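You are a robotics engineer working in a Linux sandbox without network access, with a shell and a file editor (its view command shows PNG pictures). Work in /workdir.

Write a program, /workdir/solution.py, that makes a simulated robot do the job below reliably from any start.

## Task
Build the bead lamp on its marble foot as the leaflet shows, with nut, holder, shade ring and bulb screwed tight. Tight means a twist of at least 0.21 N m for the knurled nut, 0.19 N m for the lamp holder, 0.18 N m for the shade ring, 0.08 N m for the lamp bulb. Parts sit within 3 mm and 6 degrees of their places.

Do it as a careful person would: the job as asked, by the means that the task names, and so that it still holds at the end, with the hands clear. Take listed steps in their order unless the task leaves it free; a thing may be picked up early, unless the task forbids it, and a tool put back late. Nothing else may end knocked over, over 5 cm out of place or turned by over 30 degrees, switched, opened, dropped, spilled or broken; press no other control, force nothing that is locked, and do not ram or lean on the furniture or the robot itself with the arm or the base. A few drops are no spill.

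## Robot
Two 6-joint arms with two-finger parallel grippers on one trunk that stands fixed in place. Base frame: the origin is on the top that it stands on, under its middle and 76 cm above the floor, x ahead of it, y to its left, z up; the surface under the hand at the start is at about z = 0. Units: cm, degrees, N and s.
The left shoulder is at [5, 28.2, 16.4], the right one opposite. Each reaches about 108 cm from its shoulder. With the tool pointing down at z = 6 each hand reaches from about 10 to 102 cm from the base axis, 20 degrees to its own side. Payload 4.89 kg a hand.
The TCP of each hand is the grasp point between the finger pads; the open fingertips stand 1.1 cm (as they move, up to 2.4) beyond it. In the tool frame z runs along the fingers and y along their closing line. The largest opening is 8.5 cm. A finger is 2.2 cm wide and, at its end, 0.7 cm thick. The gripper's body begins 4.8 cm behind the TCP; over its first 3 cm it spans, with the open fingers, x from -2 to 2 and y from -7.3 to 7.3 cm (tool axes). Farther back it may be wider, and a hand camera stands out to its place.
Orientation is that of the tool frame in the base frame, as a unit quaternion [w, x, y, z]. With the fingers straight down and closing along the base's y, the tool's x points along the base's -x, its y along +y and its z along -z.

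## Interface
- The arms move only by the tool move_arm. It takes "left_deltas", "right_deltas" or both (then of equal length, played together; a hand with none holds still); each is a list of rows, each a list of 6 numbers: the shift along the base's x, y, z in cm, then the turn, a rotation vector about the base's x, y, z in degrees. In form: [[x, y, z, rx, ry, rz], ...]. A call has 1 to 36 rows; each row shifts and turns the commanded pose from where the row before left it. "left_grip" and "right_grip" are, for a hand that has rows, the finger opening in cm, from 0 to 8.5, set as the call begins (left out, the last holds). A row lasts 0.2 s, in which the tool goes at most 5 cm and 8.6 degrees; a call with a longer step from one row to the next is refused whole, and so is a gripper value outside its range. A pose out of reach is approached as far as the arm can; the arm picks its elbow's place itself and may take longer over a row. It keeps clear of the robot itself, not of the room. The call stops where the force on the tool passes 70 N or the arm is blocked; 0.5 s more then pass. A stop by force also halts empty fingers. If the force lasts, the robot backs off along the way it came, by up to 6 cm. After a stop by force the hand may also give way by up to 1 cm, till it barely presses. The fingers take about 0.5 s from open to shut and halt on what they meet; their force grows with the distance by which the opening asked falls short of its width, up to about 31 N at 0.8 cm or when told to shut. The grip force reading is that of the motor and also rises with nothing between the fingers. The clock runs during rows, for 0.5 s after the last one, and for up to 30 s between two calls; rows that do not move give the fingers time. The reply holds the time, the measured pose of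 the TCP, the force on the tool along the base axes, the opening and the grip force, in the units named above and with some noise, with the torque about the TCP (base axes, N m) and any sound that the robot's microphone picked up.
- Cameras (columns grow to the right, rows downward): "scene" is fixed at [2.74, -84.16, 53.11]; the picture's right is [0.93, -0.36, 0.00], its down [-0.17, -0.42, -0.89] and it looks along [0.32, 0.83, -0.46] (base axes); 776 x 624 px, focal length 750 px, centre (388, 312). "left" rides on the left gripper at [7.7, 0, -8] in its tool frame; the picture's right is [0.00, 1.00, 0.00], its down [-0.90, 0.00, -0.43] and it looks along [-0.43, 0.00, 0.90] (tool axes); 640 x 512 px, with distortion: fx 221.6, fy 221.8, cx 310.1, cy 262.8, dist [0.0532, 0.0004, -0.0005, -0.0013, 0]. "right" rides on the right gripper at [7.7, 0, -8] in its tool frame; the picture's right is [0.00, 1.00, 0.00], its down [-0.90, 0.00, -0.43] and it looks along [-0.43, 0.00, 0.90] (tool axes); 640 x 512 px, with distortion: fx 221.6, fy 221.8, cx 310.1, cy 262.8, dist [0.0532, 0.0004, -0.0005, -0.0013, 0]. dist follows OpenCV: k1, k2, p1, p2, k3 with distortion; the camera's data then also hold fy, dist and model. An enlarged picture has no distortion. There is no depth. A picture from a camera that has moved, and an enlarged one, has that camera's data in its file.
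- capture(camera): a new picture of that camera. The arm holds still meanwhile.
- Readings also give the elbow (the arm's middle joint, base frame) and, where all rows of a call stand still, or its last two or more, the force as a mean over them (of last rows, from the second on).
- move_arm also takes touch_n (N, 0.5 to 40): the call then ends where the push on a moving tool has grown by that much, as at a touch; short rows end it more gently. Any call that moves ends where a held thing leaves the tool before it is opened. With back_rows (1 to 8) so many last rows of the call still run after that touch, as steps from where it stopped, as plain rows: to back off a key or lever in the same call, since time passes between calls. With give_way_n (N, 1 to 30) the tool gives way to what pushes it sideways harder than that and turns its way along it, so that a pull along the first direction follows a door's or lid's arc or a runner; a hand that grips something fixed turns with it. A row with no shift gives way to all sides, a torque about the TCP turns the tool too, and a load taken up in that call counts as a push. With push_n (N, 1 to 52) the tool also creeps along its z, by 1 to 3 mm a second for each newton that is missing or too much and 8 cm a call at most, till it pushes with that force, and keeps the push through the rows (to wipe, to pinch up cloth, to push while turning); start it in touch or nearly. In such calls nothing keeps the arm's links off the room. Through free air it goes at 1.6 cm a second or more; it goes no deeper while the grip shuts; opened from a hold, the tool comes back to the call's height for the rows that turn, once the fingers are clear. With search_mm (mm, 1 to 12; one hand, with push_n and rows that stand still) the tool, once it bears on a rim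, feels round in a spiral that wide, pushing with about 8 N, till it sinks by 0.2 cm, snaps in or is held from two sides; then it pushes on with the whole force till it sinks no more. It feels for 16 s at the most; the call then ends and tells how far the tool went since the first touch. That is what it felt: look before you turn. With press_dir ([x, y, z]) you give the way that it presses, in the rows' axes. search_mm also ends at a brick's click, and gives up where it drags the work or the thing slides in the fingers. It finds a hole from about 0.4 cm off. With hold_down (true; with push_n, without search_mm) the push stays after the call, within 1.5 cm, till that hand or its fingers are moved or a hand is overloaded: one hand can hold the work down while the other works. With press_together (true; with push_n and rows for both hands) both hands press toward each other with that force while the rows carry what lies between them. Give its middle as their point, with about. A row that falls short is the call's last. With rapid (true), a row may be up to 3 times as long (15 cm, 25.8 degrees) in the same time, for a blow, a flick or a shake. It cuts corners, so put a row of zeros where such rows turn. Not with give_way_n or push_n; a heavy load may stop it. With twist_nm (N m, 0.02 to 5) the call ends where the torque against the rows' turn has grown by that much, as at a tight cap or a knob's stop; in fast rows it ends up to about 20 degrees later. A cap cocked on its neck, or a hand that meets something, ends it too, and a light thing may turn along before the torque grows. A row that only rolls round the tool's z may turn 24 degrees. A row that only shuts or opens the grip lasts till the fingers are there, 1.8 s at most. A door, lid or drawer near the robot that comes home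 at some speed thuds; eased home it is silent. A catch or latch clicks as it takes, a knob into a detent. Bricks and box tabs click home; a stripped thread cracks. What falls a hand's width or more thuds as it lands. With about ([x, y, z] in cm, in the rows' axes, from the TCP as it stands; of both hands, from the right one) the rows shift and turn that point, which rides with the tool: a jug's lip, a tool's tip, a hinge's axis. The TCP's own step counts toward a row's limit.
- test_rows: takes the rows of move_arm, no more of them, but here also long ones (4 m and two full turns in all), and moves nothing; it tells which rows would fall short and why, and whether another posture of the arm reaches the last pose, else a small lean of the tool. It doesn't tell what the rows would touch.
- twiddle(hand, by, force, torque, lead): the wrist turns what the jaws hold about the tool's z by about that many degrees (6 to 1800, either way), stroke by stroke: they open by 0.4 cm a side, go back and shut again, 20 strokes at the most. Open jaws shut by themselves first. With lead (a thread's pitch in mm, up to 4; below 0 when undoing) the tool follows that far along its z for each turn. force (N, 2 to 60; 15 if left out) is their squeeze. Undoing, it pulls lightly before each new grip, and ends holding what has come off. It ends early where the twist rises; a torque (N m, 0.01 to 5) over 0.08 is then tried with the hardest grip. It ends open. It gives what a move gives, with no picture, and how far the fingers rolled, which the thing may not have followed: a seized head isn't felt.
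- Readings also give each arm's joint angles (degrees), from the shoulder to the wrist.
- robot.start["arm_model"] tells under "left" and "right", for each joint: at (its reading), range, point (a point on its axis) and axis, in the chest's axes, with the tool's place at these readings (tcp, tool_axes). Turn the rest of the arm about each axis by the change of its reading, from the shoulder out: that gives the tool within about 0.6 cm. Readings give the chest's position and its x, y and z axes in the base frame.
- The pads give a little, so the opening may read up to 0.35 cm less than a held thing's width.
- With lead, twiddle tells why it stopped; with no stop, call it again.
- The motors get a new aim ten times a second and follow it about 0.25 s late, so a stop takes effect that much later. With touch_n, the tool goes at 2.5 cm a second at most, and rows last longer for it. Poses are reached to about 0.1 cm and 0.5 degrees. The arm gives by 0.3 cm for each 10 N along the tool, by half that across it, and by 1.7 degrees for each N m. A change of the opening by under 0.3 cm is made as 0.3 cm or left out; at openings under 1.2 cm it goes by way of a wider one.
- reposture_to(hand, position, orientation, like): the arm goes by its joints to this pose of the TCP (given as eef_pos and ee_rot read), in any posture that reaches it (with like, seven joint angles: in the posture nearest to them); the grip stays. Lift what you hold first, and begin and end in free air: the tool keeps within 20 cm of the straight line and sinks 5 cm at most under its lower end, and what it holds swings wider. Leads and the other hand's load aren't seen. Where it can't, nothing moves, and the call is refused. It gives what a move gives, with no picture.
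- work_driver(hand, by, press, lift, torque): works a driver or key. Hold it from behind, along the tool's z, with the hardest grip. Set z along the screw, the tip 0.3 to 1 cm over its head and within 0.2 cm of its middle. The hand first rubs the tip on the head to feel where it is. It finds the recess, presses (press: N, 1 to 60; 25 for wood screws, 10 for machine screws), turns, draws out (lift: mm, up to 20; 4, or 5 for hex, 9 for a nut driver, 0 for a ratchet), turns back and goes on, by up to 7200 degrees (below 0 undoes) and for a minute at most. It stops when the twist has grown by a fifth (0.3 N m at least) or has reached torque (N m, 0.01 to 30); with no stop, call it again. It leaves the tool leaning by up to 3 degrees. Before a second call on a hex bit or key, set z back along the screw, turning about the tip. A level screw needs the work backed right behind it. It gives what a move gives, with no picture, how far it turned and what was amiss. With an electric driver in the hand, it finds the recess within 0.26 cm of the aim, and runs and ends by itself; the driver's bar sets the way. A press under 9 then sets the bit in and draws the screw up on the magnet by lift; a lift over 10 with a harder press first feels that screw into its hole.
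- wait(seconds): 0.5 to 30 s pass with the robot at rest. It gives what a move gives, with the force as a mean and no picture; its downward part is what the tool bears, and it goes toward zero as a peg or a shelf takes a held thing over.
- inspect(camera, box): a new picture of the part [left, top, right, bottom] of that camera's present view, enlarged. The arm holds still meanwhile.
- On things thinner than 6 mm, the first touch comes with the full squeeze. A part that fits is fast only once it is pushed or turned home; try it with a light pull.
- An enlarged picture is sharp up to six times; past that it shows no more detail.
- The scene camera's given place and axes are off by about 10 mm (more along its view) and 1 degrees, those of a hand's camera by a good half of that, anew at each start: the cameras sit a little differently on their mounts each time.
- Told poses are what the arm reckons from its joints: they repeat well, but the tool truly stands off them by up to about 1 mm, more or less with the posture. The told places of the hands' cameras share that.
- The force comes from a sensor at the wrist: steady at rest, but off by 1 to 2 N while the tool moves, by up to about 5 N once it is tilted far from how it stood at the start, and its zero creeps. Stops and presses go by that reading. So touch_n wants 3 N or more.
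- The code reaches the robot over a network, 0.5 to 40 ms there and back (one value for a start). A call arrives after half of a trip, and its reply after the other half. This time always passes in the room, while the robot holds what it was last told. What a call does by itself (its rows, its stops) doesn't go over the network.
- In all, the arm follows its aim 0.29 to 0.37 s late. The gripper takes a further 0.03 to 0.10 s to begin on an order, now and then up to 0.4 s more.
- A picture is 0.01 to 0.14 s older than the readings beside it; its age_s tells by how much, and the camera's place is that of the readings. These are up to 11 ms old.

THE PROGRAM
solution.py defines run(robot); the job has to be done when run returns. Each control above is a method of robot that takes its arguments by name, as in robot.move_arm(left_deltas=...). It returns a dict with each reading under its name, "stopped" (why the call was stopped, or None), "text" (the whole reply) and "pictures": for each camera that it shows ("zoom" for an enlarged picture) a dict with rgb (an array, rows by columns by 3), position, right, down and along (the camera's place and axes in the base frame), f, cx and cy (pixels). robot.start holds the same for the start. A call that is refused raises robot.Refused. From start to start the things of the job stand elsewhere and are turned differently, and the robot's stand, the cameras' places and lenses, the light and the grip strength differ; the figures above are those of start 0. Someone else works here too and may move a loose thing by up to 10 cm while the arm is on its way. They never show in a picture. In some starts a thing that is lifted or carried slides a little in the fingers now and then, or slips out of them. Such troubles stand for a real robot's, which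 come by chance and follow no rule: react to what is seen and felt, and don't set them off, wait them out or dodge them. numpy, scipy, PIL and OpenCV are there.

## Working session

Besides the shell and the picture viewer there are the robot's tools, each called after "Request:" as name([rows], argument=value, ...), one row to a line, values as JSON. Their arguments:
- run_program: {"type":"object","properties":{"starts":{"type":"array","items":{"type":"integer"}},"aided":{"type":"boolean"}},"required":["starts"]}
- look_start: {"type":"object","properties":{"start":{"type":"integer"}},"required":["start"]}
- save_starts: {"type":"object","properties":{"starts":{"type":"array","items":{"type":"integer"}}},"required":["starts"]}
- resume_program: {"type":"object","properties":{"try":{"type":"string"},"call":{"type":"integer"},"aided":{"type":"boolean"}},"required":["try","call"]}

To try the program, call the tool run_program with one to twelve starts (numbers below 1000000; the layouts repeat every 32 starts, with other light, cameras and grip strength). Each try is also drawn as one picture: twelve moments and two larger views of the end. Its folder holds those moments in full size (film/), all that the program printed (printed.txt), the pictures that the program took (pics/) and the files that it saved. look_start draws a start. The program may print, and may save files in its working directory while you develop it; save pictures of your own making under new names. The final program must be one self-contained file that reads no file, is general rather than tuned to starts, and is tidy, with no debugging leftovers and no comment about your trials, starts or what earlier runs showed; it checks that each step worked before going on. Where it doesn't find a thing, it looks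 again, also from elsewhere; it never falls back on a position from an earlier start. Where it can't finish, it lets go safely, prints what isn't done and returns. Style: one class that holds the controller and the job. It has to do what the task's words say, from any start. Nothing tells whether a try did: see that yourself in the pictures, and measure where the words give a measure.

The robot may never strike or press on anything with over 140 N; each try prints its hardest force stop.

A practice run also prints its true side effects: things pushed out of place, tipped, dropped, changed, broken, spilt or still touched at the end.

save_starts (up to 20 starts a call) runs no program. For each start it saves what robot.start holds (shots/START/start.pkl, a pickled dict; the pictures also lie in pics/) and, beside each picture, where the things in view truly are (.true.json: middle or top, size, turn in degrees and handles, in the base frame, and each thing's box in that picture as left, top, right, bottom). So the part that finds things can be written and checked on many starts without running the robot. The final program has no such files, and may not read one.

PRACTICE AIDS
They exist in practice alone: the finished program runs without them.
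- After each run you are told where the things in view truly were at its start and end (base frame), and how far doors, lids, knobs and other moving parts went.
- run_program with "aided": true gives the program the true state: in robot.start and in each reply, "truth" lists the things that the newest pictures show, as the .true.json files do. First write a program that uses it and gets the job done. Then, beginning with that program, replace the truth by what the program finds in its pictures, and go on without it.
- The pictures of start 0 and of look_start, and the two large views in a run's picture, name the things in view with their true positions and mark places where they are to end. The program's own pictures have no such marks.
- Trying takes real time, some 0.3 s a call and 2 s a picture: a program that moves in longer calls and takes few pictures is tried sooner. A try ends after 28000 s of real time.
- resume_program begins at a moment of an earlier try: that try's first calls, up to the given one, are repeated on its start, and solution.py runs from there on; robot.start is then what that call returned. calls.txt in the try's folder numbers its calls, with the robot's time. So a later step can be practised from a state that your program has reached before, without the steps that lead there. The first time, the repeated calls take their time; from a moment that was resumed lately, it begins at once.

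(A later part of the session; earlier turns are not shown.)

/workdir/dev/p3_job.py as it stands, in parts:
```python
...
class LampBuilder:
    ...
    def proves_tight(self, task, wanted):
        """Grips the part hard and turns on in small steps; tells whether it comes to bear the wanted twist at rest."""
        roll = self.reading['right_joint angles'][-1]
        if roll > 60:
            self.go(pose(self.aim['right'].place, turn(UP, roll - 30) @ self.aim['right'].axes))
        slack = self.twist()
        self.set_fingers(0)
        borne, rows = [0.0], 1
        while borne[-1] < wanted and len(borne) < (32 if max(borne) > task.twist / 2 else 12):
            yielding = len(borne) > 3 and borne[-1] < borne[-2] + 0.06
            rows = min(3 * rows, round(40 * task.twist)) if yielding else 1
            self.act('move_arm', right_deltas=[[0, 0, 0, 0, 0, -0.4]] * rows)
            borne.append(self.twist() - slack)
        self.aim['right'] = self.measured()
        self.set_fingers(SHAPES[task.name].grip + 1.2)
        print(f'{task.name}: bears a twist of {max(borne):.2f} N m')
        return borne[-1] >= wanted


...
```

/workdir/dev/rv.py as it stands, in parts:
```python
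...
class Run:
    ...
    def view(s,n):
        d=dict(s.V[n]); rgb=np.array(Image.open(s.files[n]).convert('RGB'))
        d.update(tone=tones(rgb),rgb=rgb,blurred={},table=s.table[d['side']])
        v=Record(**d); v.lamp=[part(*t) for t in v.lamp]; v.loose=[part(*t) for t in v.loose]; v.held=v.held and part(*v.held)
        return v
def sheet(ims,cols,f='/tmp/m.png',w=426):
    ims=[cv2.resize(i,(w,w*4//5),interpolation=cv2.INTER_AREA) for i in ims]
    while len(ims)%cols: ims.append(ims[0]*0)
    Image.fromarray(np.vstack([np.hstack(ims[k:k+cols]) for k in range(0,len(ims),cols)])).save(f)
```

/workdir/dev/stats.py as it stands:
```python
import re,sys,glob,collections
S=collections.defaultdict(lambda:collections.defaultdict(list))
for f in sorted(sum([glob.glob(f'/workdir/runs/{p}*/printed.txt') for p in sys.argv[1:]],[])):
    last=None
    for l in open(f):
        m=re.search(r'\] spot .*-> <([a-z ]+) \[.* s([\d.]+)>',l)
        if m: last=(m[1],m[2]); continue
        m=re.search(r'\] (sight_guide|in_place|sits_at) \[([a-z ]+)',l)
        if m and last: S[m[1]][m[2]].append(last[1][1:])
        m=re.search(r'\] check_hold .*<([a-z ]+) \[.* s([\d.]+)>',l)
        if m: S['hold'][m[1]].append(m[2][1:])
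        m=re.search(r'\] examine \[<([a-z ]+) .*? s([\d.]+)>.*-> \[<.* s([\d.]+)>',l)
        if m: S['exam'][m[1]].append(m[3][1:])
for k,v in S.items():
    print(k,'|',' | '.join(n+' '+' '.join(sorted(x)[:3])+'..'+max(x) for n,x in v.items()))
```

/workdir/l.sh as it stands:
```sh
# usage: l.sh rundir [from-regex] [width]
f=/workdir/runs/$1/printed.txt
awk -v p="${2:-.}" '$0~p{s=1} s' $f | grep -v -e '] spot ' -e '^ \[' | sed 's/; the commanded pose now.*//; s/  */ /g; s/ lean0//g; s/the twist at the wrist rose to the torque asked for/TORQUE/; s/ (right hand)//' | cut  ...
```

```bash
cd /workdir/dev; cat p2_vision.py; cat hook.py; cat rv.py
```

```text
# ---------------------------------------------------------------- pictures

SCALE = 8.0
# Mean and spread of log(R/G), log(B/G) and log(G), each relative to the table top.
COLOURS = {
    'brass': ((0.03, -0.80, -0.10), (0.20, 0.42, 0.90)),
    'wood': ((0.06, -0.10, -0.15), (0.09, 0.14, 0.45)),
    'steel': ((-0.12, 0.22, -0.10), (0.20, 0.28, 1.00)),
    'teal': ((-0.85, 0.37, -0.40), (0.35, 0.15, 0.60)),
    'red': ((0.72, 0.27, -0.90), (0.30, 0.18, 0.60)),
    'black': ((-0.18, 0.32, -1.15), (0.10, 0.14, 0.42)),
    'white': ((-0.16, 0.22, 0.10), (0.09, 0.13, 0.50)),
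    'opal': ((-0.12, 0.16, -0.05), (0.09, 0.13, 0.50)),
    'board': ((-0.04, 0.08, -0.40), (0.08, 0.10, 0.40)),
}


def project(view, points):
    local = (points - view.eye) @ view.axes.T
    return local[..., :2] / np.maximum(local[..., 2:], 1e-3) * view.f + view.middle


def onto_plane(view, pixels, z):
    rays = np.c_[(pixels - view.middle) / view.f, np.ones(len(pixels))] @ view.axes
    return view.eye + rays * ((z - view.eye[2]) / rays[:, 2])[:, None]


def remounted(view, error):
    """The view with the camera's mounting error (a turn and a shift in its own axes) taken out."""
    return Record(**{**vars(view), 'eye': view.eye + error[3:] @ view.axes,
                     'axes': Rotation.from_rotvec(error[:3]).as_matrix() @ view.axes})


def framed(view, points, margin=2):
    pixels = project(view, points)
    return ((pixels > margin) & (pixels < np.array(view.tone.shape[1::-1]) - 1 - margin)).all(axis=-1)


def tones(rgb):
    return np.log(rgb.astype(np.float32) + 12)


def smoothed(view, blur):
    """The view's tones, blurred by about this many pixels."""
    grade = max(int(round(2 * np.log2(max(blur, 0.1) / 0.7))), 0)
    if grade not in view.blurred:
        view.blurred[grade] = cv2.GaussianBlur(view.tone, (0, 0), 0.7 * 2 ** (grade / 2))
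    return view.blurred[grade]


def sample(view, points, blur):
    pixels = project(view, points).astype(np.float32)
    return cv2.remap(smoothed(view, blur), pixels, None, cv2.INTER_LINEAR, borderMode=cv2.BORDER_REPLICATE)


def likeness(tone, colour):
    """How well pixels, with the table's tone taken off, agree with a colour: 0 to 1."""
    red, green, blue = np.moveaxis(tone, -1, 0)
    mean, spread = COLOURS[colour]
    off = (np.stack([red - green, blue - green, green], axis=-1) - mean) / spread
    return 1 / (1 + ((off * off).sum(axis=-1) / 4) ** 2)


def unhidden(view, points, things):
    """Which points the camera sees past these things and past its own fingers."""
    rays = unit(view.eye - points)[:, None]
    hidden = np.zeros(len(points), bool)
    for thing in things:
        top = thing.centre[2] + depth_below(thing.shape, -thing.axis)
        length = np.maximum(top - points[:, 2:], 0) / np.maximum(rays[:, :, 2], 0.2)
        steps = np.linspace(0.2, 1, 10 + int(4 * thing.shape.height)) ** 2 * length + 0.05
        hidden |= inside(thing, points[:, None] + rays * steps[..., None]).any(axis=1)
    if len(points) and np.linalg.norm(points[0] - view.hand.place) < 16:
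        hidden |= in_fingers(view.hand, points[:, None] + rays * np.arange(0.1, 14, 0.35)[:, None]).any(axis=1)
    return ~hidden


def edges(view, thing, others=(), count=40):
    """Points on the thing's visible creases and outline, and for each the direction across that edge."""
    shape = thing.shape
    frame = swing(UP, thing.axis)
    eye = (view.eye - thing.centre) @ frame
    reach, bearing = np.hypot(eye[0], eye[1]), np.arctan2(eye[1], eye[0])
    (r, z), (nr, nz) = shape.corners.T, shape.normals.T

    round_about = (np.arange(count) + 0.5) * 2 * np.pi / count
    facing = nr[:, None] * (reach * np.cos(round_about) - r[:, None]) + (nz * (eye[2] - z))[:, None] > 0
    on_edge = (facing != np.roll(facing, 1, axis=0)) | (shape.sharp[:, None] & facing)
    corner, step = np.nonzero(on_edge & (r[:, None] > 0))
    section, normal, phase = shape.corners[corner], shape.rounded[corner], round_about[step]
    crease = shape.sharp[corner]

    grazing = (r * nr - nz * (eye[2] - z)) / np.where(np.abs(nr) > 0.05, nr * reach + 1e-9, 1e-9)
    lengths = np.linalg.norm(shape.sides, axis=1)
    for side in np.nonzero((np.abs(grazing) < 1) & (lengths > 0.25) & (r > 0))[0]:
        n = int(min(lengths[side] / 0.25, count / 3))
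        line = shape.corners[side] + np.outer((np.arange(n) + 0.5) / n, shape.sides[side])
        section = np.r_[section, line, line]
        normal = np.r_[normal, np.tile(shape.normals[side], (2 * n, 1))]
        phase = np.r_[phase, np.repeat([1, -1], n) * np.arccos(grazing[side])]
        crease = np.r_[crease, np.zeros(2 * n, bool)]

    outward = np.c_[np.cos(phase + bearing), np.sin(phase + bearing), 0 * phase] @ frame.T
    points = thing.centre + outward * section[:, :1] + thing.axis * section[:, 1:]
    normal = outward * normal[:, :1] + thing.axis * normal[:, 1:]
    rays = unit(points - view.eye)
    across = np.where(crease[:, None], np.cross(np.cross(thing.axis, outward), rays), normal)
    across = unit(across - rays * (across * rays).sum(axis=1, keepdims=True))
    seen = unhidden(view, points + 0.05 * normal, [thing, *others])
    return points[seen], across[seen]


def surface(thing, spacing=0.3):
    """Points spread evenly just over the thing's surface."""
    shape = thing.shape
    rings = []
    for corner, side, normal in zip(shape.corners, shape.sides, shape.normals):
        n = int(np.linalg.norm(side) / spacing + 0.7)
        for share in (np.arange(n) + 0.5) / max(n, 1):
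            r, z = corner + share * side + 0.04 * normal
            phase = np.linspace(0, 2 * np.pi, max(int(2 * np.pi * r / spacing), 0), endpoint=False)
            rings.append(np.c_[r * np.cos(phase), r * np.sin(phase), np.full(len(phase), z)])
    return thing.centre + np.concatenate(rings) @ swing(UP, thing.axis).T


def contrast(view, points, across, span):
    """Edge strength (0 to 1) along each point's cross direction, and the offsets where it was read."""
    pixel = np.linalg.norm(points.mean(axis=0) - view.eye) / view.f
    step = max(span / 10, 0.6 * pixel)
    n = max(int(span / step + 0.5), 2)
    offsets = np.arange(-n - 1, n + 2) * step
    line = points[:, None] + across[:, None] * offsets[:, None]
    along = (np.cross(across, unit(points - view.eye)) * step)[:, None]
    left, mid, right = (sample(view, line + k * along, 0.8 * step / pixel) for k in (-1, 0, 1))
    tone = (left + mid + right) / 3
    rise = np.linalg.norm(tone[:, 2:] - tone[:, :-2], axis=-1)
    slant = np.linalg.norm(left - right, axis=-1)[:, 1:-1]
    rise = np.maximum(rise - slant, 0)
    return rise / (rise + 0.1), offsets[1:-1]


def backing(view, points, across):
    """How clearly the view shows an edge at each of these points."""
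    strength, offsets = contrast(view, points, across, 0.15)
    near = np.abs(offsets) <= max(0.05, offsets[1] - offsets[0]) * 1.01
    return strength[:, near].max(axis=1) - 0.5 * strength.min(axis=1)


def refine(thing, views, spans=(0.3, 0.2, 0.2, 0.1, 0.1, 0.06), others=(), free=(1, 1, 1, 1)):
    """Moves the thing onto the edges in the views. free weighs its freedom in x, y, z and tilt."""
    thing = part(thing.name, thing.centre, thing.axis)
    for span in spans:
        sideways = swing(UP, thing.axis)[:, :2]
        rows, gaps, weights = [], [], []
        for view in views:
            points, across = edges(view, thing, others, 56)
            keep = framed(view, points)
            if keep.sum() < 10:
                continue
            points, across = points[keep], across[keep]
            strength, offsets = contrast(view, points, across, span)
            low, mid, high = strength[:, :-2], strength[:, 1:-1], strength[:, 2:]
            peaks = mid * ((mid >= low) & (mid > high)) * np.exp(-(offsets[1:-1] / offsets[-1]) ** 2)
            best = np.arange(len(points)), peaks.argmax(axis=1)
            bend = np.minimum((low - 2 * mid + high)[best], -1e-6)
            shift = np.clip((low - high)[best] / (2 * bend), -0.5, 0.5)
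            gaps.append(offsets[1:-1][best[1]] + shift * (offsets[1] - offsets[0]))
            rows.append(np.c_[across, np.cross(points - thing.centre, across) @ sideways])
            weights.append(peaks[best] ** 2)
        if not rows:
            break
        freedom = np.array([*free, free[3]], float)
        rows, gaps, weights = np.concatenate(rows) * freedom, np.concatenate(gaps), np.concatenate(weights)
        change = np.zeros(5)
        for tolerance in (span, span / 2, span / 3, span / 4):
            weighted = rows.T * weights / (1 + ((gaps - rows @ change) / tolerance) ** 2) ** 2
            change = np.linalg.solve(weighted @ rows + 0.05 * np.eye(5), weighted @ gaps)
        change *= freedom
        thing.centre = thing.centre + change[:3]
        thing.axis = Rotation.from_rotvec(sideways @ change[3:]).apply(thing.axis)
    thing.score = agreement(thing, views, others)
    return thing


def agreement(thing, views, others=()):
    """How well the views show this thing at this pose, by its edges and its colour: 0 to 1."""
    found, shades, wanted = [], [], 0
    skin = surface(thing, thing.shape.radius / 5)
    for view in views:
        points, across = edges(view, thing, others)
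        keep = framed(view, points)
        wanted = max(wanted, len(points))
        if keep.sum() < 10:
            continue
        radial = np.linalg.norm(np.cross(points[keep] - thing.centre, thing.axis), axis=1)
        found.append(np.c_[backing(view, points[keep], across[keep]), radial])
        seen = skin[unhidden(view, skin, [thing, *others]) & framed(view, skin)]
        if len(seen):
            shades.append(likeness(sample(view, seen[None], 1)[0] - view.table, thing.shape.colour))
    if not shades:
        return 0.0
    support, radial = np.concatenate(found).T
    outer = radial > 0.6 * thing.shape.radius
    support = min(support[group].mean() for group in (outer, ~outer) if group.mean() > 0.15)
    colour = min(0.1 + 1.4 * np.concatenate(shades).mean(), 1)
    return float(support * colour * min(len(radial) / (0.8 * wanted), 1))


def explained(thing, view, others=()):
    """How much edge in the view the thing accounts for; a pose that hides a part of it accounts for less."""
    points, across = edges(view, thing, others, 120)
    keep = framed(view, points)
    if keep.sum() < 10:
        return 0.0
    flat = project(view, points[keep]) * np.linalg.norm(thing.centre - view.eye) / view.f
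    crowding = np.maximum(1 - np.linalg.norm(flat[:, None] - flat, axis=-1) / 0.3, 0).sum(axis=1)
    return float(((backing(view, points[keep], across[keep]) - 0.3) / crowding).sum())


def overhead(view, low, high, z):
    """The part of the view between two corners on the plane z, as seen straight down, with its edge maps."""
    height = view.eye[2] - z
    top = Record(eye=view.eye, axes=np.array([Y, X, -UP]), f=height * SCALE, hand=view.hand, z=z, source=view,
                 middle=(view.eye[1::-1] - np.array(low[1::-1])) * SCALE)
    grid = np.stack(np.meshgrid(np.arange(low[0], high[0], 1 / SCALE), np.arange(low[1], high[1], 1 / SCALE), [z],
                                indexing='ij'), axis=-1)[:, :, 0]
    top.tone = sample(view, grid, 0.5 * view.f / top.f) - view.table
    top.valid = framed(view, grid, 3)
    gx, gy = (cv2.Sobel(top.tone, cv2.CV_32F, k, 1 - k) / 4 for k in (1, 0))
    top.maps = []
    for phase in np.arange(8) * np.pi / 8:
        rise = np.linalg.norm(gx * np.cos(phase) + gy * np.sin(phase), axis=-1)
        slant = np.linalg.norm(gy * np.cos(phase) - gx * np.sin(phase), axis=-1)
        rise = np.maximum(rise - slant, 0) * top.valid
        top.maps.append(cv2.dilate((255 * rise / (rise + 0.15)).astype(np.uint8), np.ones((2, 2), np.uint8)))
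    top.maps = np.array(top.maps)
    return top


def slide(top, thing, reach, others=()):
    """Slides the thing's edges over the overhead view, up to reach each way; gives it at its best place."""
    points, across = edges(top, thing, others, 24)
    half = int(reach * SCALE)
    column, row = (np.ceil(project(top, points)).astype(int) - half).T
    size = 2 * half + 1
    keep = (row >= 0) & (column >= 0) & (row + size <= top.maps.shape[1]) & (column + size <= top.maps.shape[2])
    if keep.sum() < 8:
        return thing
    bins = np.round(np.arctan2(across @ X, across @ Y) * 8 / np.pi).astype(int) % 8
    windows = sliding_window_view(top.maps, (size, size), axis=(1, 2))
    votes = windows[bins[keep], row[keep], column[keep]].sum(axis=0, dtype=np.int32)
    best = np.unravel_index(votes.argmax(), votes.shape)
    shift = (np.array(best) - half) / SCALE * (top.eye[2] - thing.centre[2]) / (top.eye[2] - top.z)
    return part(thing.name, thing.centre + [*shift, 0], thing.axis, votes.max() / 255 / len(points))


def resting_poses(name, place, fallen=False):
    """The ways in which a part may rest about a place: flat, leaning on a board's edge or, after a fall, toppled."""
    shape = SHAPES[name]
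    if name in ('foot', 'bulb stand'):
        return [part(name, at_height(place, shape.height / 2 + (0 if name == 'foot' else BOARD)))]
    tilt, count = (77, 18) if name == 'bulb' else (10, 6) if shape.radius > 3 else (24, 8)
    leans = [(0, 0)] * 2 + [(tilt, 360 * k / count) for k in range(count)]
    if shape.radius < 1.8 and name != 'bulb':
        leans += [(40, 36 * k) for k in range(10)]
    if fallen and name in ('spacer', 'nut', 'ring', 'shade'):
        leans += [(90, 20 * k) for k in range(9)]
    if fallen and name == 'holder':
        leans += [(102, 20 * k) for k in range(18)] + [(180, 0)]
    axes = [turn(level(azimuth), tilt) @ UP for tilt, azimuth in leans]
    return [part(name, at_height(place, depth_below(shape, axis) + (BOARD if k == 0 or name == 'bulb' else 0.1)), axis)
            for k, axis in enumerate(axes)]


def plausible(thing):
    """Whether a part at this pose rests on the table or on a board."""
    return -0.5 < thing.centre[2] - depth_below(thing.shape, thing.axis) < BOARD + 0.6


def candidates(name, tops, others=(), fallen=False, count=6):
    """The likeliest poses of a part in these overhead views, best first."""
    shape, rough = SHAPES[name], []
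    for top in tops:
        width = int(1.4 * shape.radius * SCALE)
        fill = cv2.blur(likeness(top.tone, shape.colour).astype(np.float32) * top.valid, (width, width))
        busy = cv2.blur(top.maps.max(axis=0), (2 * width, 2 * width))
        promising = (fill > 0.15) & (busy > 20)
        tile = int(6 * SCALE)
        for row in range(0, fill.shape[0], tile):
            for column in range(0, fill.shape[1], tile):
                if promising[row:row + tile, column:column + tile].any():
                    place = onto_plane(top, np.array([[column, row]]) + tile / 2, shape.height / 2 + BOARD)[0]
                    tried = [slide(top, resting, 3.2) for resting in resting_poses(name, place, fallen)]
                    rough += sorted(tried, key=lambda t: -t.score)[:2]
    views = [top.source for top in tops]
    found, starts = [], []
    for thing in sorted(rough, key=lambda t: -t.score):
        if sum(apart(thing.centre, start) < 1 for start in starts) < 3 and len(starts) < 4 * count:
            starts.append(thing.centre)
            found.append(refine(thing, views, (0.35, 0.25, 0.2, 0.15), others, (1, 1, 0.3, 0.5)))
    distinct = []
    for thing in sorted(filter(plausible, found), key=lambda t: -t.score):
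        if all(apart(thing.centre, other.centre) > shape.radius for other in distinct):
            distinct.append(thing)
    return distinct[:count]


def closest_fit(guess, views, others=()):
    """The resting pose near a guess that close views agree with best; flat wins where it does about as well."""
    if guess.name == 'bulb' and guess.axis[2] > 0.9:
        others = [*others, part('bulb stand', at_height(guess.centre, BOARD + 0.8))]
    size = guess.shape.radius + guess.shape.height / 2 + 4
    top = overhead(views[-1], guess.centre - size, guess.centre + size, guess.centre[2])
    rough = [slide(top, resting, 2) for resting in resting_poses(guess.name, guess.centre, lies(guess))]
    starts = [guess, *rough[:2], *sorted(rough[2:], key=lambda t: -t.score)[:3]]
    fits = [refine(start, views, (0.4, 0.3, 0.2, 0.2, 0.1, 0.1, 0.06), others) for start in starts]
    best = max(fits, key=lambda t: t.score * plausible(t))
    if angle(best.axis, UP) < (15 if guess.name == 'bulb' else 6 if best.shape.radius > 3 else 10):
        floor = BOARD if best.centre[2] - best.shape.height / 2 > BOARD / 2 else 0
        flat = part(best.name, at_height(best.centre, floor + best.shape.height / 2))
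        flat = refine(flat, views, (0.15, 0.1, 0.06), others, (1, 1, 0, 0))
        if flat.score > 0.8 * best.score or angle(best.axis, UP) < 4:
            return part(flat.name, flat.centre, UP, max(flat.score, best.score))
    return best


def held_fit(expected, view, others, suspect):
    """The pose of a part in the fingers. A slide has to explain the view clearly better, unless one is suspected."""
    def merit(thing):
        doubt = 0.1 * np.linalg.norm(thing.centre - steady.centre) + (0 if suspect or thing is steady else 0.1)
        return explained(thing, view, others) / (1 + doubt)

    steady = refine(expected, [view], (0.2, 0.15, 0.1, 0.06, 0.06), others, (1, 1, 0, 0))
    slides = [(0, z, 0) for z in (-0.4, 0.4, 1.2, 2.2, 3.0)] + [(0.4, 0, 0), (-0.4, 0, 0), (0, 0, 10), (0, 0, -10)]
    starts = [steady] + [part(expected.name, expected.centre + view.hand.axes @ (x, 0, z),
                              turn(view.hand.axes[:, 1], tilt) @ expected.axis) for x, z, tilt in slides]
    return max([steady] + [refine(start, [view], others=others) for start in starts], key=merit)


def mounting_error(views, foot):
    """The camera's mounting error that makes the veins of the marble agree between views, and what is left."""
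    sift = cv2.SIFT_create(contrastThreshold=0.01, enable_precise_upscale=True)
    ticks = np.arange(-7, 7, 0.04)
    grid = np.stack(np.meshgrid(foot[0] + ticks, foot[1] + ticks, [MARBLE], indexing='ij'), axis=-1)[:, :, 0]
    disc = (np.linalg.norm(grid[..., :2] - foot[:2], axis=-1) < 5.5).astype(np.uint8)
    features = []
    for view in views:
        grey = np.exp(sample(view, grid, 0.7).mean(axis=-1)) - 12
        keys, descriptors = sift.detectAndCompute(grey.clip(0, 255).astype(np.uint8), disc)
        if len(keys) > 10:
            spots = grid[0, 0] + 0.04 * np.array([(key.pt[1], key.pt[0], 0) for key in keys])
            features.append((view, spots, descriptors))
    pairs = []
    for i, (first, spots_a, descriptors_a) in enumerate(features):
        for second, spots_b, descriptors_b in features[:i]:
            matches = cv2.BFMatcher().knnMatch(descriptors_a, descriptors_b, k=2)
            good = np.array([(a.queryIdx, a.trainIdx) for a, b in matches if a.distance < 0.7 * b.distance])
            if len(good) > 5:
                a, b = spots_a[good[:, 0]], spots_b[good[:, 1]]
                alike = np.linalg.norm(a - b - np.median(a - b, axis=0), axis=1) < 0.5
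                if alike.any():
                    pairs.append((first, project(first, a[alike]), second, project(second, b[alike])))
    if len(pairs) < 8:
        return np.zeros(6), np.inf

    def mismatch(error):
        return np.concatenate([onto_plane(remounted(first, error), a, MARBLE)
                               - onto_plane(remounted(second, error), b, MARBLE)
                               for first, a, second, b in pairs])[:, :2].ravel()

    fit = least_squares(mismatch, np.zeros(6), loss='soft_l1', f_scale=0.02, x_scale=[0.01] * 3 + [0.5] * 3)
    return fit.x, float(np.median(np.abs(fit.fun)))


# ---- development hook
import time as _time, pickle as _pickle, functools as _ft, sys as _sys, traceback as _tb
np.set_printoptions(precision=2, suppress=True, linewidth=200)
_NAME={'lamp collar':'collar','lamp spacer':'spacer','knurled nut':'nut','lamp holder':'holder','shade dish':'dish','shade ring':'ring','lamp bulb':'bulb','opal shade':'shade','shade lid':'lid','lamp foot':'foot','oak bead':'oak bead','teal bead':'teal bead','red bead':'red bead'}
_T0=_time.time(); import re as _re; _S={'texts':{''},'truth':[], 'views':[], 'depth':0}
def _fmt(v):
    if isinstance(v,Record):
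        if hasattr(v,'centre'): return f'<{v.name} {v.centre} t{(lambda a:180-a if a>150 else a)(angle(v.axis,UP)):.1f} s{v.score:.2f}>'
        if hasattr(v,'place'): return f'<{v.place} yaw{np.degrees(np.arctan2(-v.axes[0,1],v.axes[1,1])):.0f} lean{angle(v.axes[:,2],-UP):.0f}>'
        if hasattr(v,'seat'): return v.name
        return '<v>'
    if isinstance(v,(list,tuple)): return '['+', '.join(map(_fmt,v))+']'
    if isinstance(v,float): return f'{v:.2f}'
    return str(v)
def _truth(name,c):
    if name=='rod tip': name='foot'
    T=[t for t in _S['truth'] if _NAME.get(t['name'])==name]
    if not T: return ''
    t=min(T,key=lambda t:apart(t['centre'],c)); return f" TRUE d{c-np.array(t['centre'])} t{t['tilt']}"
def _log(self,*a): print(f"[{self.reading['time_s']:.0f}|{_time.time()-_T0:.0f}]",*a,flush=True)
def _wrap(name,extra=None):
    f=getattr(LampBuilder,name)
    def g(self,*a,**k):
        r=f(self,*a,**k); _log(self,name,_fmt(a[:2] if name in('examine','close_on') else a[:1]),'->',_fmt(r),extra(self,a,r) if extra else ''); return r
    setattr(LampBuilder,name,g)
_act=LampBuilder.act
def _act2(self,control,**k):
    r=_act(self,control,**k)
    h=k.get('hand') or ('left' if 'left_deltas' in k else 'right' if 'right_deltas' in k else self.hand); R=self.reading
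    ex=' '.join(l for l in R['text'].split('\n') if not l.startswith(('left','right','chest','time_s','truth','head'))).strip()
    key=_re.sub(r'[-\d.]+','',ex)
    if r or control=='twiddle' or 'push_n' in k or key not in _S['texts'] or _re.search('sound|hear|thud|crack',ex):
        _S['texts'].add(key)
        _log(self,'  act',control,h,R[h+'_eef_pos'],'F',R[h+'_ft_force'],'Mz',R[h+'_moment'][2],'o',R[h+'_opening'],ex.replace('the force on the tool changed by as much as was asked','touch')[:250])
    return r
LampBuilder.act=_act2
def _zoom(self,box):
    r=self.robot.inspect(camera=self.hand,box=[float(v) for v in box]); _S['truth']=r.get('truth') or []
    v=self.view_of(r['pictures']['zoom']); c=_sys._getframe(1); who=c.f_code.co_name
    if who=='look': who=c.f_back.f_code.co_name
    d={k:x for k,x in vars(v).items() if k not in('tone','blurred')}
    slim=lambda t:t and (t.name,t.centre.copy(),t.axis.copy())
    d.update(who=who,time=self.reading['time_s'],truth=_S['truth'],held=slim(self.held),lamp=[slim(t) for t in self.lamp],loose=[slim(t) for t in self.loose],task=self.to_do[0].name if self.to_do else None,side=self.hand,n=len(_S['views']))
    _S['views'].append(d); _pickle.dump(_S['views'],open('views.pkl','wb'))
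    return v
LampBuilder.zoom=_zoom
_wrap('calibrate',lambda s,a,r:f'{s.hand} {s.mount_error[s.hand]*[57,57,57,1,1,1]}')
_wrap('survey',lambda s,a,r:' '.join(f'{t.name}({t.centre[0]:.0f},{t.centre[1]:.0f} t{angle(t.axis,UP):.0f} s{t.score:.2f})' for t in s.loose))
_wrap('find_lamp',lambda s,a,r:_fmt(s.lamp[0]))
_wrap('examine',lambda s,a,r:_truth(r[0].name,r[0].centre) if r[0] else '')
_wrap('close_on',lambda s,a,r:f'{s.hand} o{s.measured().opening} {_fmt(s.held)}')
_wrap('sight_guide',lambda s,a,r:f'{s.lamp[0].centre[:2]}'+_truth(s.lamp[-1].name,s.lamp[-1].centre))
_wrap('spot'); _wrap('set_down'); _wrap('start_thread',lambda s,a,r:f'{s.underside():.2f}'); _wrap('slip_on',lambda s,a,r:f'{s.underside():.2f}'); _wrap('hand_over'); _wrap('sight_load',lambda s,a,r:_truth(r.name,carried(s.measured(),r).centre)); _wrap('lifting_force')
_wrap('in_place',lambda s,a,r:_fmt(_S['fit'])+_truth(a[0].name,_S['fit'].centre))
_refine=refine
def refine(*a,**k):
    _S['fit']=_refine(*a,**k); return _S['fit']
_tw=LampBuilder.twist
def _tw2(self):
    r=_tw(self); print(f'{r:.2f}',end=' '); return r
LampBuilder.twist=_tw2
_run=run
def run(robot):
    try: _run(robot)
    except Exception: _tb.print_exc(file=_sys.stdout)
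    print('cpu',_time.process_time(),' '*1500)
from vt import *
import glob
from PIL import Image
exec(open('/workdir/dev/p3_job.py').read())
class Run:
    def __init__(s,name):
        s.d='/workdir/runs/'+name; s.V=pickle.load(open(s.d+'/views.pkl','rb'))
        s.files=sorted(glob.glob(s.d+'/pics/*_zoom.png'),key=lambda f:int(os.path.basename(f).split('_')[0]))
        s.table={}
        for h in SIDE:
            n=[v['n'] for v in s.V if v['who']=='overview' and v['side']==h][:3]
            if n: s.table[h]=np.median(np.concatenate([tones(np.array(Image.open(s.files[k]).convert('RGB')))[::8,::8].reshape(-1,3) for k in n]),axis=0)
    def find(s,who=None,task=None,t0=0,t1=1e9):
        return [v['n'] for v in s.V if (not who or v['who']==who) and (not task or v['task']==task) and t0<=v['time']<=t1 and v['n']<len(s.files)]
    def view(s,n):
        d=dict(s.V[n]); rgb=np.array(Image.open(s.files[n]).convert('RGB'))
        d.update(tone=tones(rgb),rgb=rgb,blurred={},table=s.table[d['side']])
        v=Record(**d); v.lamp=[part(*t) for t in v.lamp]; v.loose=[part(*t) for t in v.loose]; v.held=v.held and part(*v.held)
        return v
def sheet(ims,cols,f='/tmp/m.png',w=426):
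    ims=[cv2.resize(i,(w,w*4//5),interpolation=cv2.INTER_AREA) for i in ims]
    while len(ims)%cols: ims.append(ims[0]*0)
    Image.fromarray(np.vstack([np.hstack(ims[k:k+cols]) for k in range(0,len(ims),cols)])).save(f)
```

```bash
cd /workdir; bash l.sh 032_start169 'teal bead: done' 260 | head -60; ls runs/032_start169 runs/032_start169/film
```

```text
teal bead: done
[302|706] examine [<spacer [17.16 -2.93 1.15] t43.4 s0.56>, <[17.11 -2.93 3.66] yaw-0>] -> [<spacer [17.06 -3.05 1.12] t42.2 s0.70>, <v>] TRUE d[-0.24 -0.05 0.02] t44
[310|720] close_on [<spacer [17.06 -3.05 1.12] t42.2 s0.70>, <[17.01 -3.05 3.63] yaw-0>] -> True right o1.99 <spacer [-0.01 0. 2.94] t137.7 s0.70>
[311|724] act move_arm right [17.04, -3.03, 6.57] F [-1.0, -0.2, -0.6] Mz -0.01 o 0.0 stopped in row 4: the held thing left the tool; the commanded pose is now the measured one
[319|738] examine [<spacer [17.06 -3.05 1.12] t42.2 s0.70>, <[17.01 -3.05 3.63] yaw-0>] -> [None, <v>] 
The spacer is not where it was.
[328|759] survey [spacer] -> None bulb(28,-14 t3 s0.82) ring(19,-13 t16 s0.74) shade(31,-40 t12 s0.73) nut(23,29 t16 s0.73) dish(22,-33 t7 s0.65) lid(35,-23 t2 s0.62) holder(18,16 t20 s0.61) red bead(23,23 t0 s0.57) spacer(20,-29 t88 s0.46)
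[341|777] examine [<spacer [ 20.48 -28.79 1.29] t88.3 s0.46>, <[ 19.94 -27.44 2.71] yaw112 lean50>] -> [<spacer [ 21.45 -29.04 1.37] t55.0 s0.37>, <v>] TRUE d[ -9.95 -25.34 -4.63] t0
The spacer is not where it was.
[351|800] survey [spacer] -> None bulb(28,-14 t3 s0.82) nut(23,29 t16 s0.75) ring(19,-13 t16 s0.74) shade(31,-40 t12 s0.73) dish(22,-33 t7 s0.64) lid(35,-23 t2 s0.61) holder(18,16 t20 s0.61) red bead(23,23 t0 s0.57) spacer(53,-43 t84 s0.59)
Setback: the hand fell short
[369|826] act move_arm right [55.62, -38.7, 10.8] F [-6.8, 0.9, 5.6] Mz 0.44 o 5.6 stopped in row 4: touch
Setback: the hand fell short
[378|843] act move_arm right [55.84, -39.25, 11.06] F [-5.7, -0.1, 4.4] Mz 0.22 o 5.6 stopped in row 4: touch
Setback: the hand fell short
[387|862] act move_arm right [55.75, -39.38, 10.96] F [-5.7, 0.8, 3.8] Mz 0.24 o 5.6 stopped in row 4: touch
Setback: the hand fell short
[396|877] act move_arm right [55.8, -39.38, 11.04] F [-5.4, 0.9, 3.4] Mz 0.35 o 5.6 stopped in row 4: touch
Setback: the hand fell short
[405|894] act move_arm right [55.76, -39.42, 10.9] F [-6.1, 0.7, 5.0] Mz 0.17 o 5.57 stopped in row 4: touch
Setback: the hand fell short
[414|908] act move_arm right [55.76, -39.39, 10.92] F [-6.6, 0.7, 4.5] Mz 0.29 o 5.49 stopped in row 4: touch
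Stopped: the hand fell short. Not done: spacer, red bead, nut, holder, dish, ring, bulb, shade, lid.
[423|925] act move_arm right [55.82, -39.33, 11.09] F [-4.7, 0.7, 4.1] Mz 0.27 o 5.49 stopped in row 4: touch
cpu 58.582627294 
runs/032_start169:
calls.txt
film
film.png
pics
printed.txt
solution.py
views.pkl

runs/032_start169/film:
00_0s.png
01_20s.png
02_50s.png
03_72s.png
04_115s.png
05_146s.png
06_173s.png
07_217s.png
08_259s.png
09_306s.png
10_382s.png
11_430s.png
```

```bash
cd /workdir/dev; cat > /tmp/a.py <<'E'
import sys; sys.path.insert(0,'/workdir/dev')
from rv import *
R=Run('032_start169')
ims=[]
for v in R.V:
    if v['time']>295:
        T=[(t['name'],t['centre'],t['tilt']) for t in v['truth'] if 'spacer' in t['name']]
        print(v['n'],v['who'],round(v['time']),v['hand'].place.round(1),T)
        ims.append(R.view(v['n']).rgb)
sheet(ims,4)
E
python /tmp/a.py
```

```text
46 in_place 296 [ 33.1 -11.7  20. ] [('lamp spacer', [31.4, -3.7, 6.0], 0), ('lamp spacer', [17.3, -3.0, 1.1], 44)]
47 examine 299 [26.1 -2.9 13.6] [('lamp spacer', [31.4, -3.7, 6.0], 0), ('lamp spacer', [17.3, -3.0, 1.1], 44)]
48 examine 302 [17.1 -3.  11.7] [('lamp spacer', [31.4, -3.7, 6.0], 0), ('lamp spacer', [17.3, -3.0, 1.1], 44)]
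49 examine 317 [ 17.  -12.   13.6] [('lamp spacer', [31.4, -3.7, 6.0], 0), ('lamp spacer', [13.4, -1.6, 0.5], 0)]
50 examine 319 [17.  -3.  11.6] [('lamp spacer', [31.4, -3.7, 6.0], 0), ('lamp spacer', [13.4, -1.6, 0.5], 0)]
51 overview 323 [ 37.  -24.1  34. ] [('lamp spacer', [31.4, -3.7, 6.0], 0), ('lamp spacer', [13.4, -1.6, 0.5], 0)]
52 overview 326 [37. -0. 34.] [('lamp spacer', [31.4, -3.7, 6.0], 0), ('lamp spacer', [13.4, -1.6, 0.5], 0)]
53 overview 328 [37. 22. 34.] [('lamp spacer', [31.4, -3.7, 6.0], 0), ('lamp spacer', [13.4, -1.6, 0.5], 0)]
54 examine 338 [  8.7 -23.6   9.2] [('lamp spacer', [31.4, -3.7, 6.0], 0), ('lamp spacer', [13.4, -1.6, 0.5], 0)]
55 examine 341 [ 17.7 -21.7   7.9] [('lamp spacer', [31.4, -3.7, 6.0], 0), ('lamp spacer', [13.4, -1.6, 0.5], 0)]
56 overview 346 [ 37.  -23.9  34. ] [('lamp spacer', [31.4, -3.7, 6.0], 0), ('lamp spacer', [13.4, -1.6, 0.5], 0)]
57 overview 349 [37.  0. 34.] [('lamp spacer', [31.4, -3.7, 6.0], 0), ('lamp spacer', [13.4, -1.6, 0.5], 0)]
58 overview 351 [37. 22. 34.] [('lamp spacer', [31.4, -3.7, 6.0], 0), ('lamp spacer', [13.4, -1.6, 0.5], 0)]
59 examine 362 [ 50.7 -32.   11.8] [('lamp spacer', [31.4, -3.7, 6.0], 0), ('lamp spacer', [13.4, -1.6, 0.5], 0)]
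60 examine 371 [ 51.3 -43.8  16.1] [('lamp spacer', [31.4, -3.7, 6.0], 0), ('lamp spacer', [13.4, -1.6, 0.5], 0)]
61 examine 380 [ 51.3 -43.8  16.1] [('lamp spacer', [31.4, -3.7, 6.0], 0), ('lamp spacer', [13.4, -1.6, 0.5], 0)]
62 examine 389 [ 51.3 -43.9  16. ] [('lamp spacer', [31.4, -3.7, 6.0], 0), ('lamp spacer', [13.4, -1.6, 0.5], 0)]
63 examine 398 [ 51.2 -43.9  16.1] [('lamp spacer', [31.4, -3.7, 6.0], 0), ('lamp spacer', [13.4, -1.6, 0.5], 0)]
64 examine 407 [ 51.2 -43.9  16.1] [('lamp spacer', [31.4, -3.7, 6.0], 0), ('lamp spacer', [13.4, -1.6, 0.5], 0)]
65 examine 416 [ 51.2 -43.9  16.1] [('lamp spacer', [31.4, -3.7, 6.0], 0), ('lamp spacer', [13.4, -1.6, 0.5], 0)]
```

View /tmp/m.png

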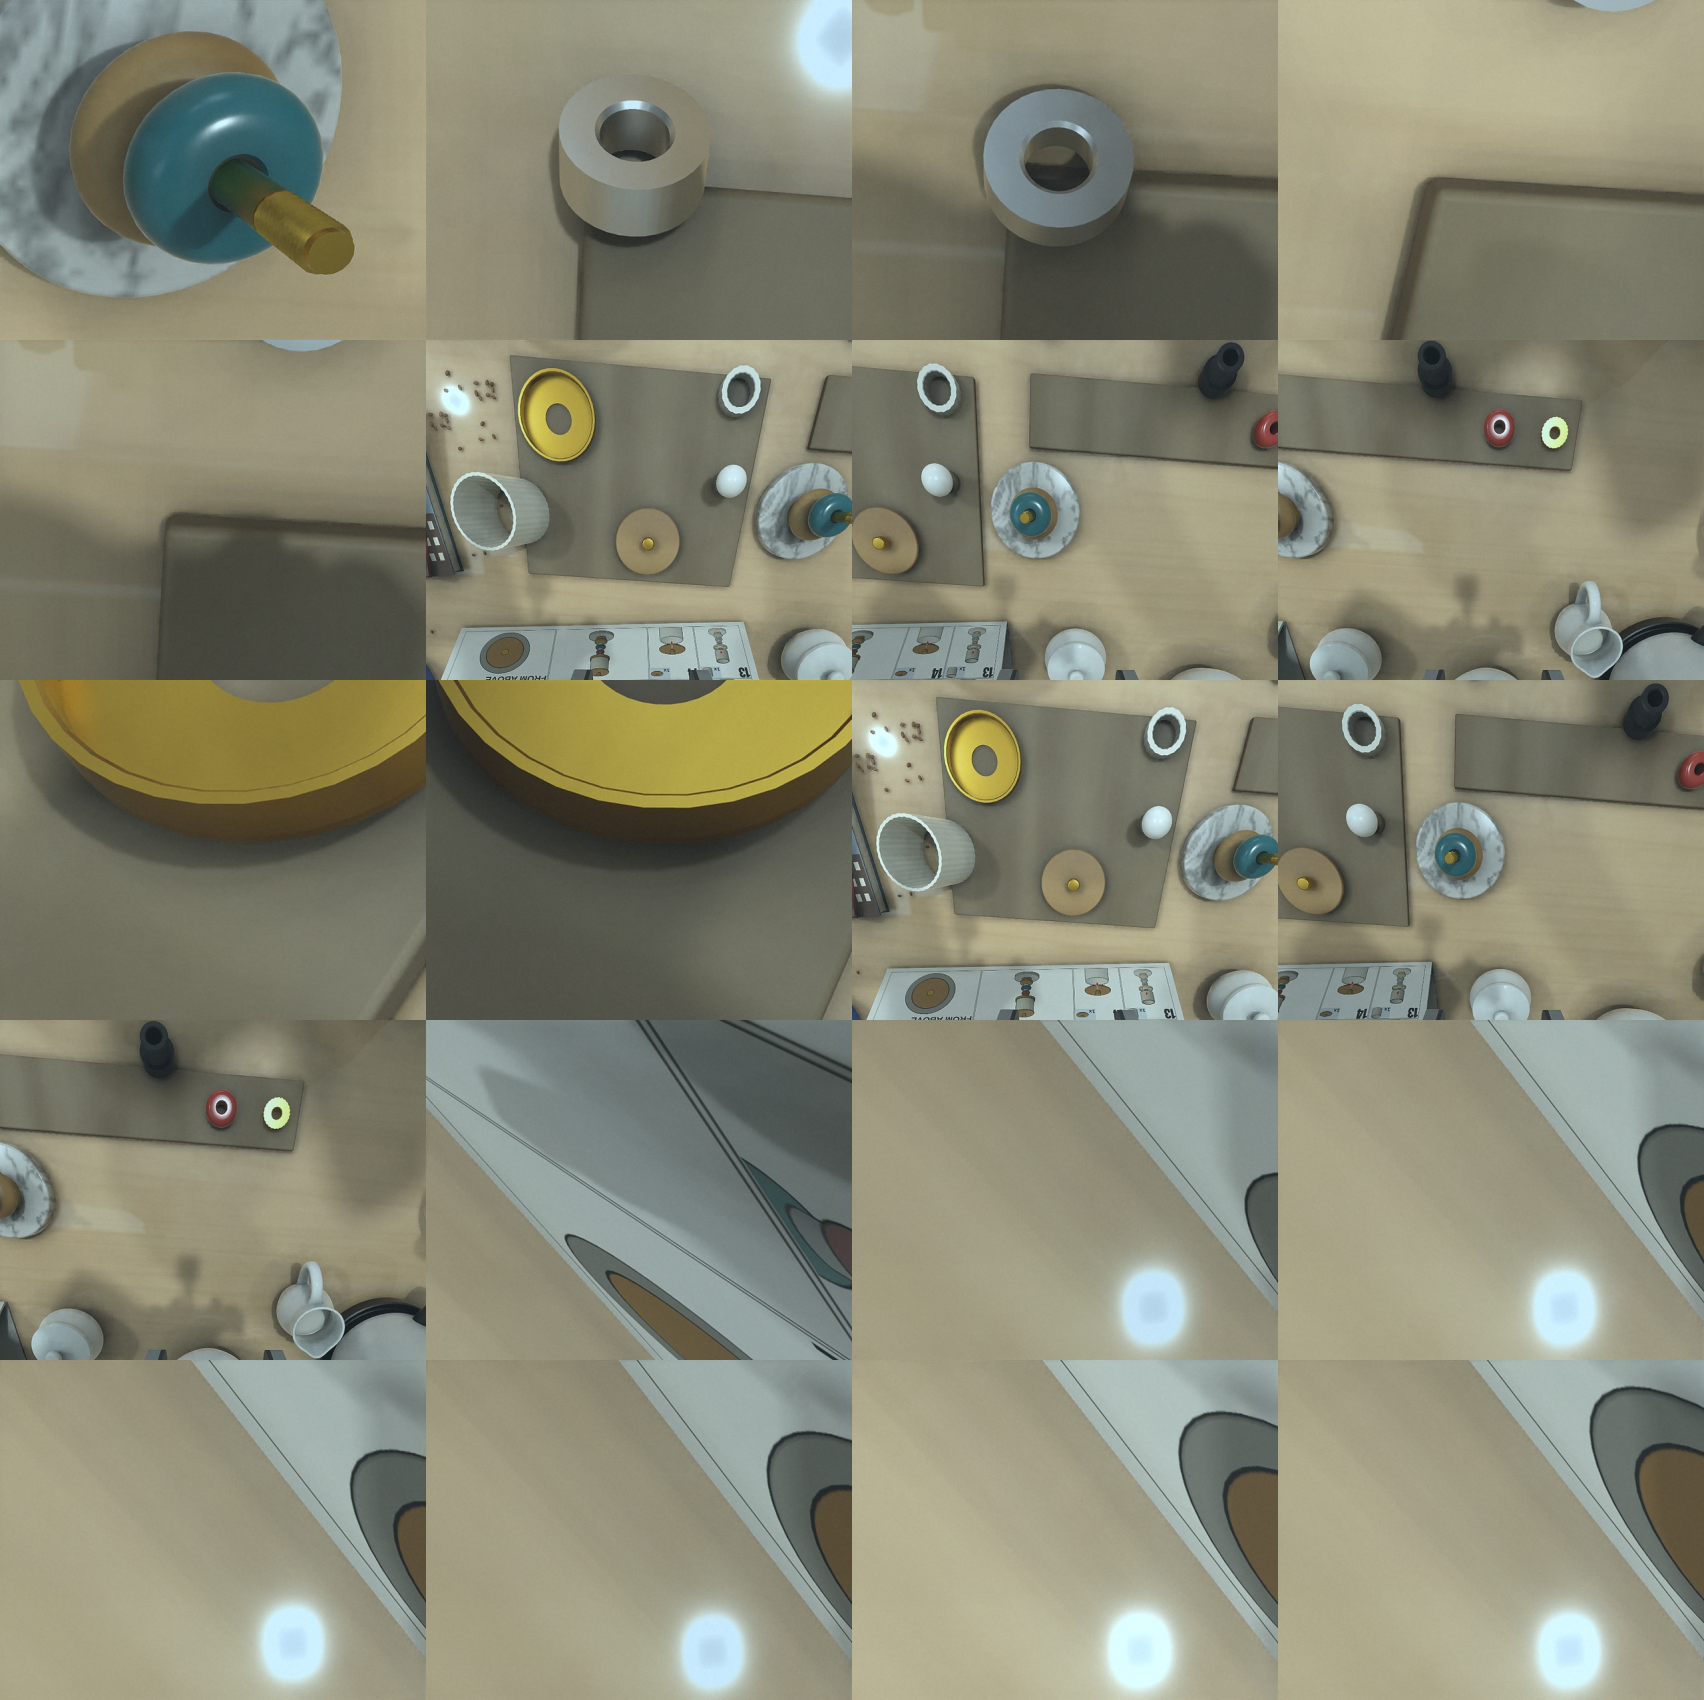

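```bash
cd /workdir/dev; cp p1_geometry.py p1_032.py; cp p2_vision.py p2_032.py; cp p3_job.py p3_032.py; cat mk.sh; python stats.py 032; cat reg.py | head -60
```

```text
cd /workdir/dev
if [ "$1" = final ]; then cat p1_geometry.py p2_vision.py p3_job.py > ../solution.py; else cat p1_geometry.py p2_vision.py p3_job.py hook.py $1 > ../solution.py; fi
python -m pyflakes ../solution.py 2>/dev/null; python -c "import ast;ast.parse(open('/workdir/solution.py').read())"
exam | collar .70 .72 .72...78 | oak bead .59 .60 .62...69 | spacer .37 .62 .63...83 | teal bead .60 .60 .61...66 | red bead .66 .66 .67...71 | nut .61 .62 .63...74 | holder .55 .56 .57...66 | dish .59 .61 .61...69 | ring .73 .75 .75...79 | bulb .60 .65 .71...85 | shade .58 .64 .67...76 | lid .55 .56 .56...60
sight_guide | collar .52 .54 .55...61 | oak bead .59 .63 .64...73 | spacer .58 .60 .60...70 | teal bead .60 .67 .67...75 | red bead .67 .68 .69...74 | nut .60 .63 .65...77 | holder .50 .52 .54...71 | dish .57 .58 .60...63 | ring .47 .48 .48...62 | bulb .46 .46 .47...59 | shade .56 .60 .60...65 | lid .77 .77 .77...80
in_place | collar .69 .74 .74...78 | oak bead .69 .69 .70...75 | spacer .68 .70 .71...78 | teal bead .65 .66 .66...69 | red bead .72 .74 .74...79 | nut .65 .65 .65...68 | holder .60 .62 .62...66 | dish .58 .58 .59...62 | ring .82 .86 .86...88 | bulb .85 .86 .86...89 | shade .72 .72 .72...78 | lid .61 .62 .62...66
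from rv import *
import sys
NAME={'lamp collar':'collar','lamp spacer':'spacer','knurled nut':'nut','lamp holder':'holder','shade dish':'dish','shade ring':'ring','lamp bulb':'bulb','opal shade':'shade','shade lid':'lid','oak bead':'oak bead','teal bead':'teal bead','red bead':'red bead'}
for d in sorted(sum([glob.glob(f'../runs/{p}*') for p in sys.argv[1:]],[])):
    R=Run(os.path.basename(d)); N=[n for n in R.find('overview') if R.V[n]['side']=='right'][3:6]
    V=[R.view(n) for n in N]; tops=[overhead(v,(4,v.eye[1]-30),(56,v.eye[1]+30),1.5) for v in V]
    T=[t for v in V for t in v.truth if t['name'] in NAME]; out=[]
    for name in NAME.values():
        c=candidates(name,tops,V[0].lamp); good=lambda x:any(NAME[t['name']]==name and apart(t['centre'],x.centre)<1 for t in T)
        other=lambda x:any(apart(t['centre'],x.centre)<max(x.shape.radius,SHAPES[NAME[t['name']]].radius) for t in T)
        g=[x.score for x in c if good(x)]; b=[x.score for x in c if not other(x)]
        out.append(f"{name[:4]} {min(g,default=0)*100:.0f}/{max(b,default=0)*100:.0f}")
    print(d[-2:],*out)
```

```bash
cd /workdir; for r in runs/032_*; do echo "== $r"; grep -a -E "Setback|not where|left the tool|thud|crack|bears" $r/printed.txt | sed -E 's/^(-?[0-9.]+ )+//' | cut -c1-150 | tr '\n' ';' | sed 's/: bears a twist of//g; s/ N m//g'; echo; done
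```

```text
== runs/032_start151
nut 0.30;holder 0.27;ring 0.30;bulb 0.13;
== runs/032_start161
nut 0.27;nut 0.25;holder 0.31;ring 0.25;bulb 0.14;
== runs/032_start163
nut 0.21;nut 0.25;nut 0.24;holder 0.27;ring 0.37;bulb 0.12;
== runs/032_start165
The collar is not where it was.;nut 0.24;nut 0.26;holder 0.27;ring 0.28;bulb 0.13;
== runs/032_start169
[311|724]   act move_arm right [17.04, -3.03, 6.57] F [-1.0, -0.2, -0.6] Mz -0.01 o 0.0 stopped in row 4 (right hand): the held thing left the tool; t;The spacer is not where it was.;The spacer is not where it was.;Setback: the hand fell short;Setback: the hand fell short;Setback: the hand fell short;Setback: the hand fell short;Setback: the hand fell short;Setback: the hand fell short;
== runs/032_start170
The nut is not where it was.;nut 0.30;holder 0.28;ring 0.25;bulb 0.12;
== runs/032_start175
nut 0.20;nut 0.22;nut 0.24;holder 0.26;ring 0.27;bulb 0.13;
== runs/032_start176
nut 0.35;holder 0.28;ring 0.28;bulb 0.12;
== runs/032_start179
[143|413]   act move_arm right [38.39, -9.77, 3.16] F [0.0, -0.3, 0.7] Mz -0.01 o 0.0 stopped in row 5 (right hand): the held thing left the tool; the;The collar is not where it was.;nut 0.27;nut 0.26;holder 0.31;ring 0.25;bulb 0.12;
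== runs/032_start182
nut 0.28;holder 0.27;ring 0.24;bulb 0.13;
== runs/032_start188
nut 0.23;nut 0.25;holder 0.33;The ring is not where it was.;ring 0.27;bulb 0.12;
== runs/032_start190
[129|370]   act move_arm right [40.52, -11.32, 3.14] F [0.0, -0.2, 0.8] Mz 0.02 o 0.0 stopped in row 5 (right hand): the held thing left the tool; the;The collar is not where it was.;nut 0.28;holder 0.32;ring 0.26;bulb 0.12;
```

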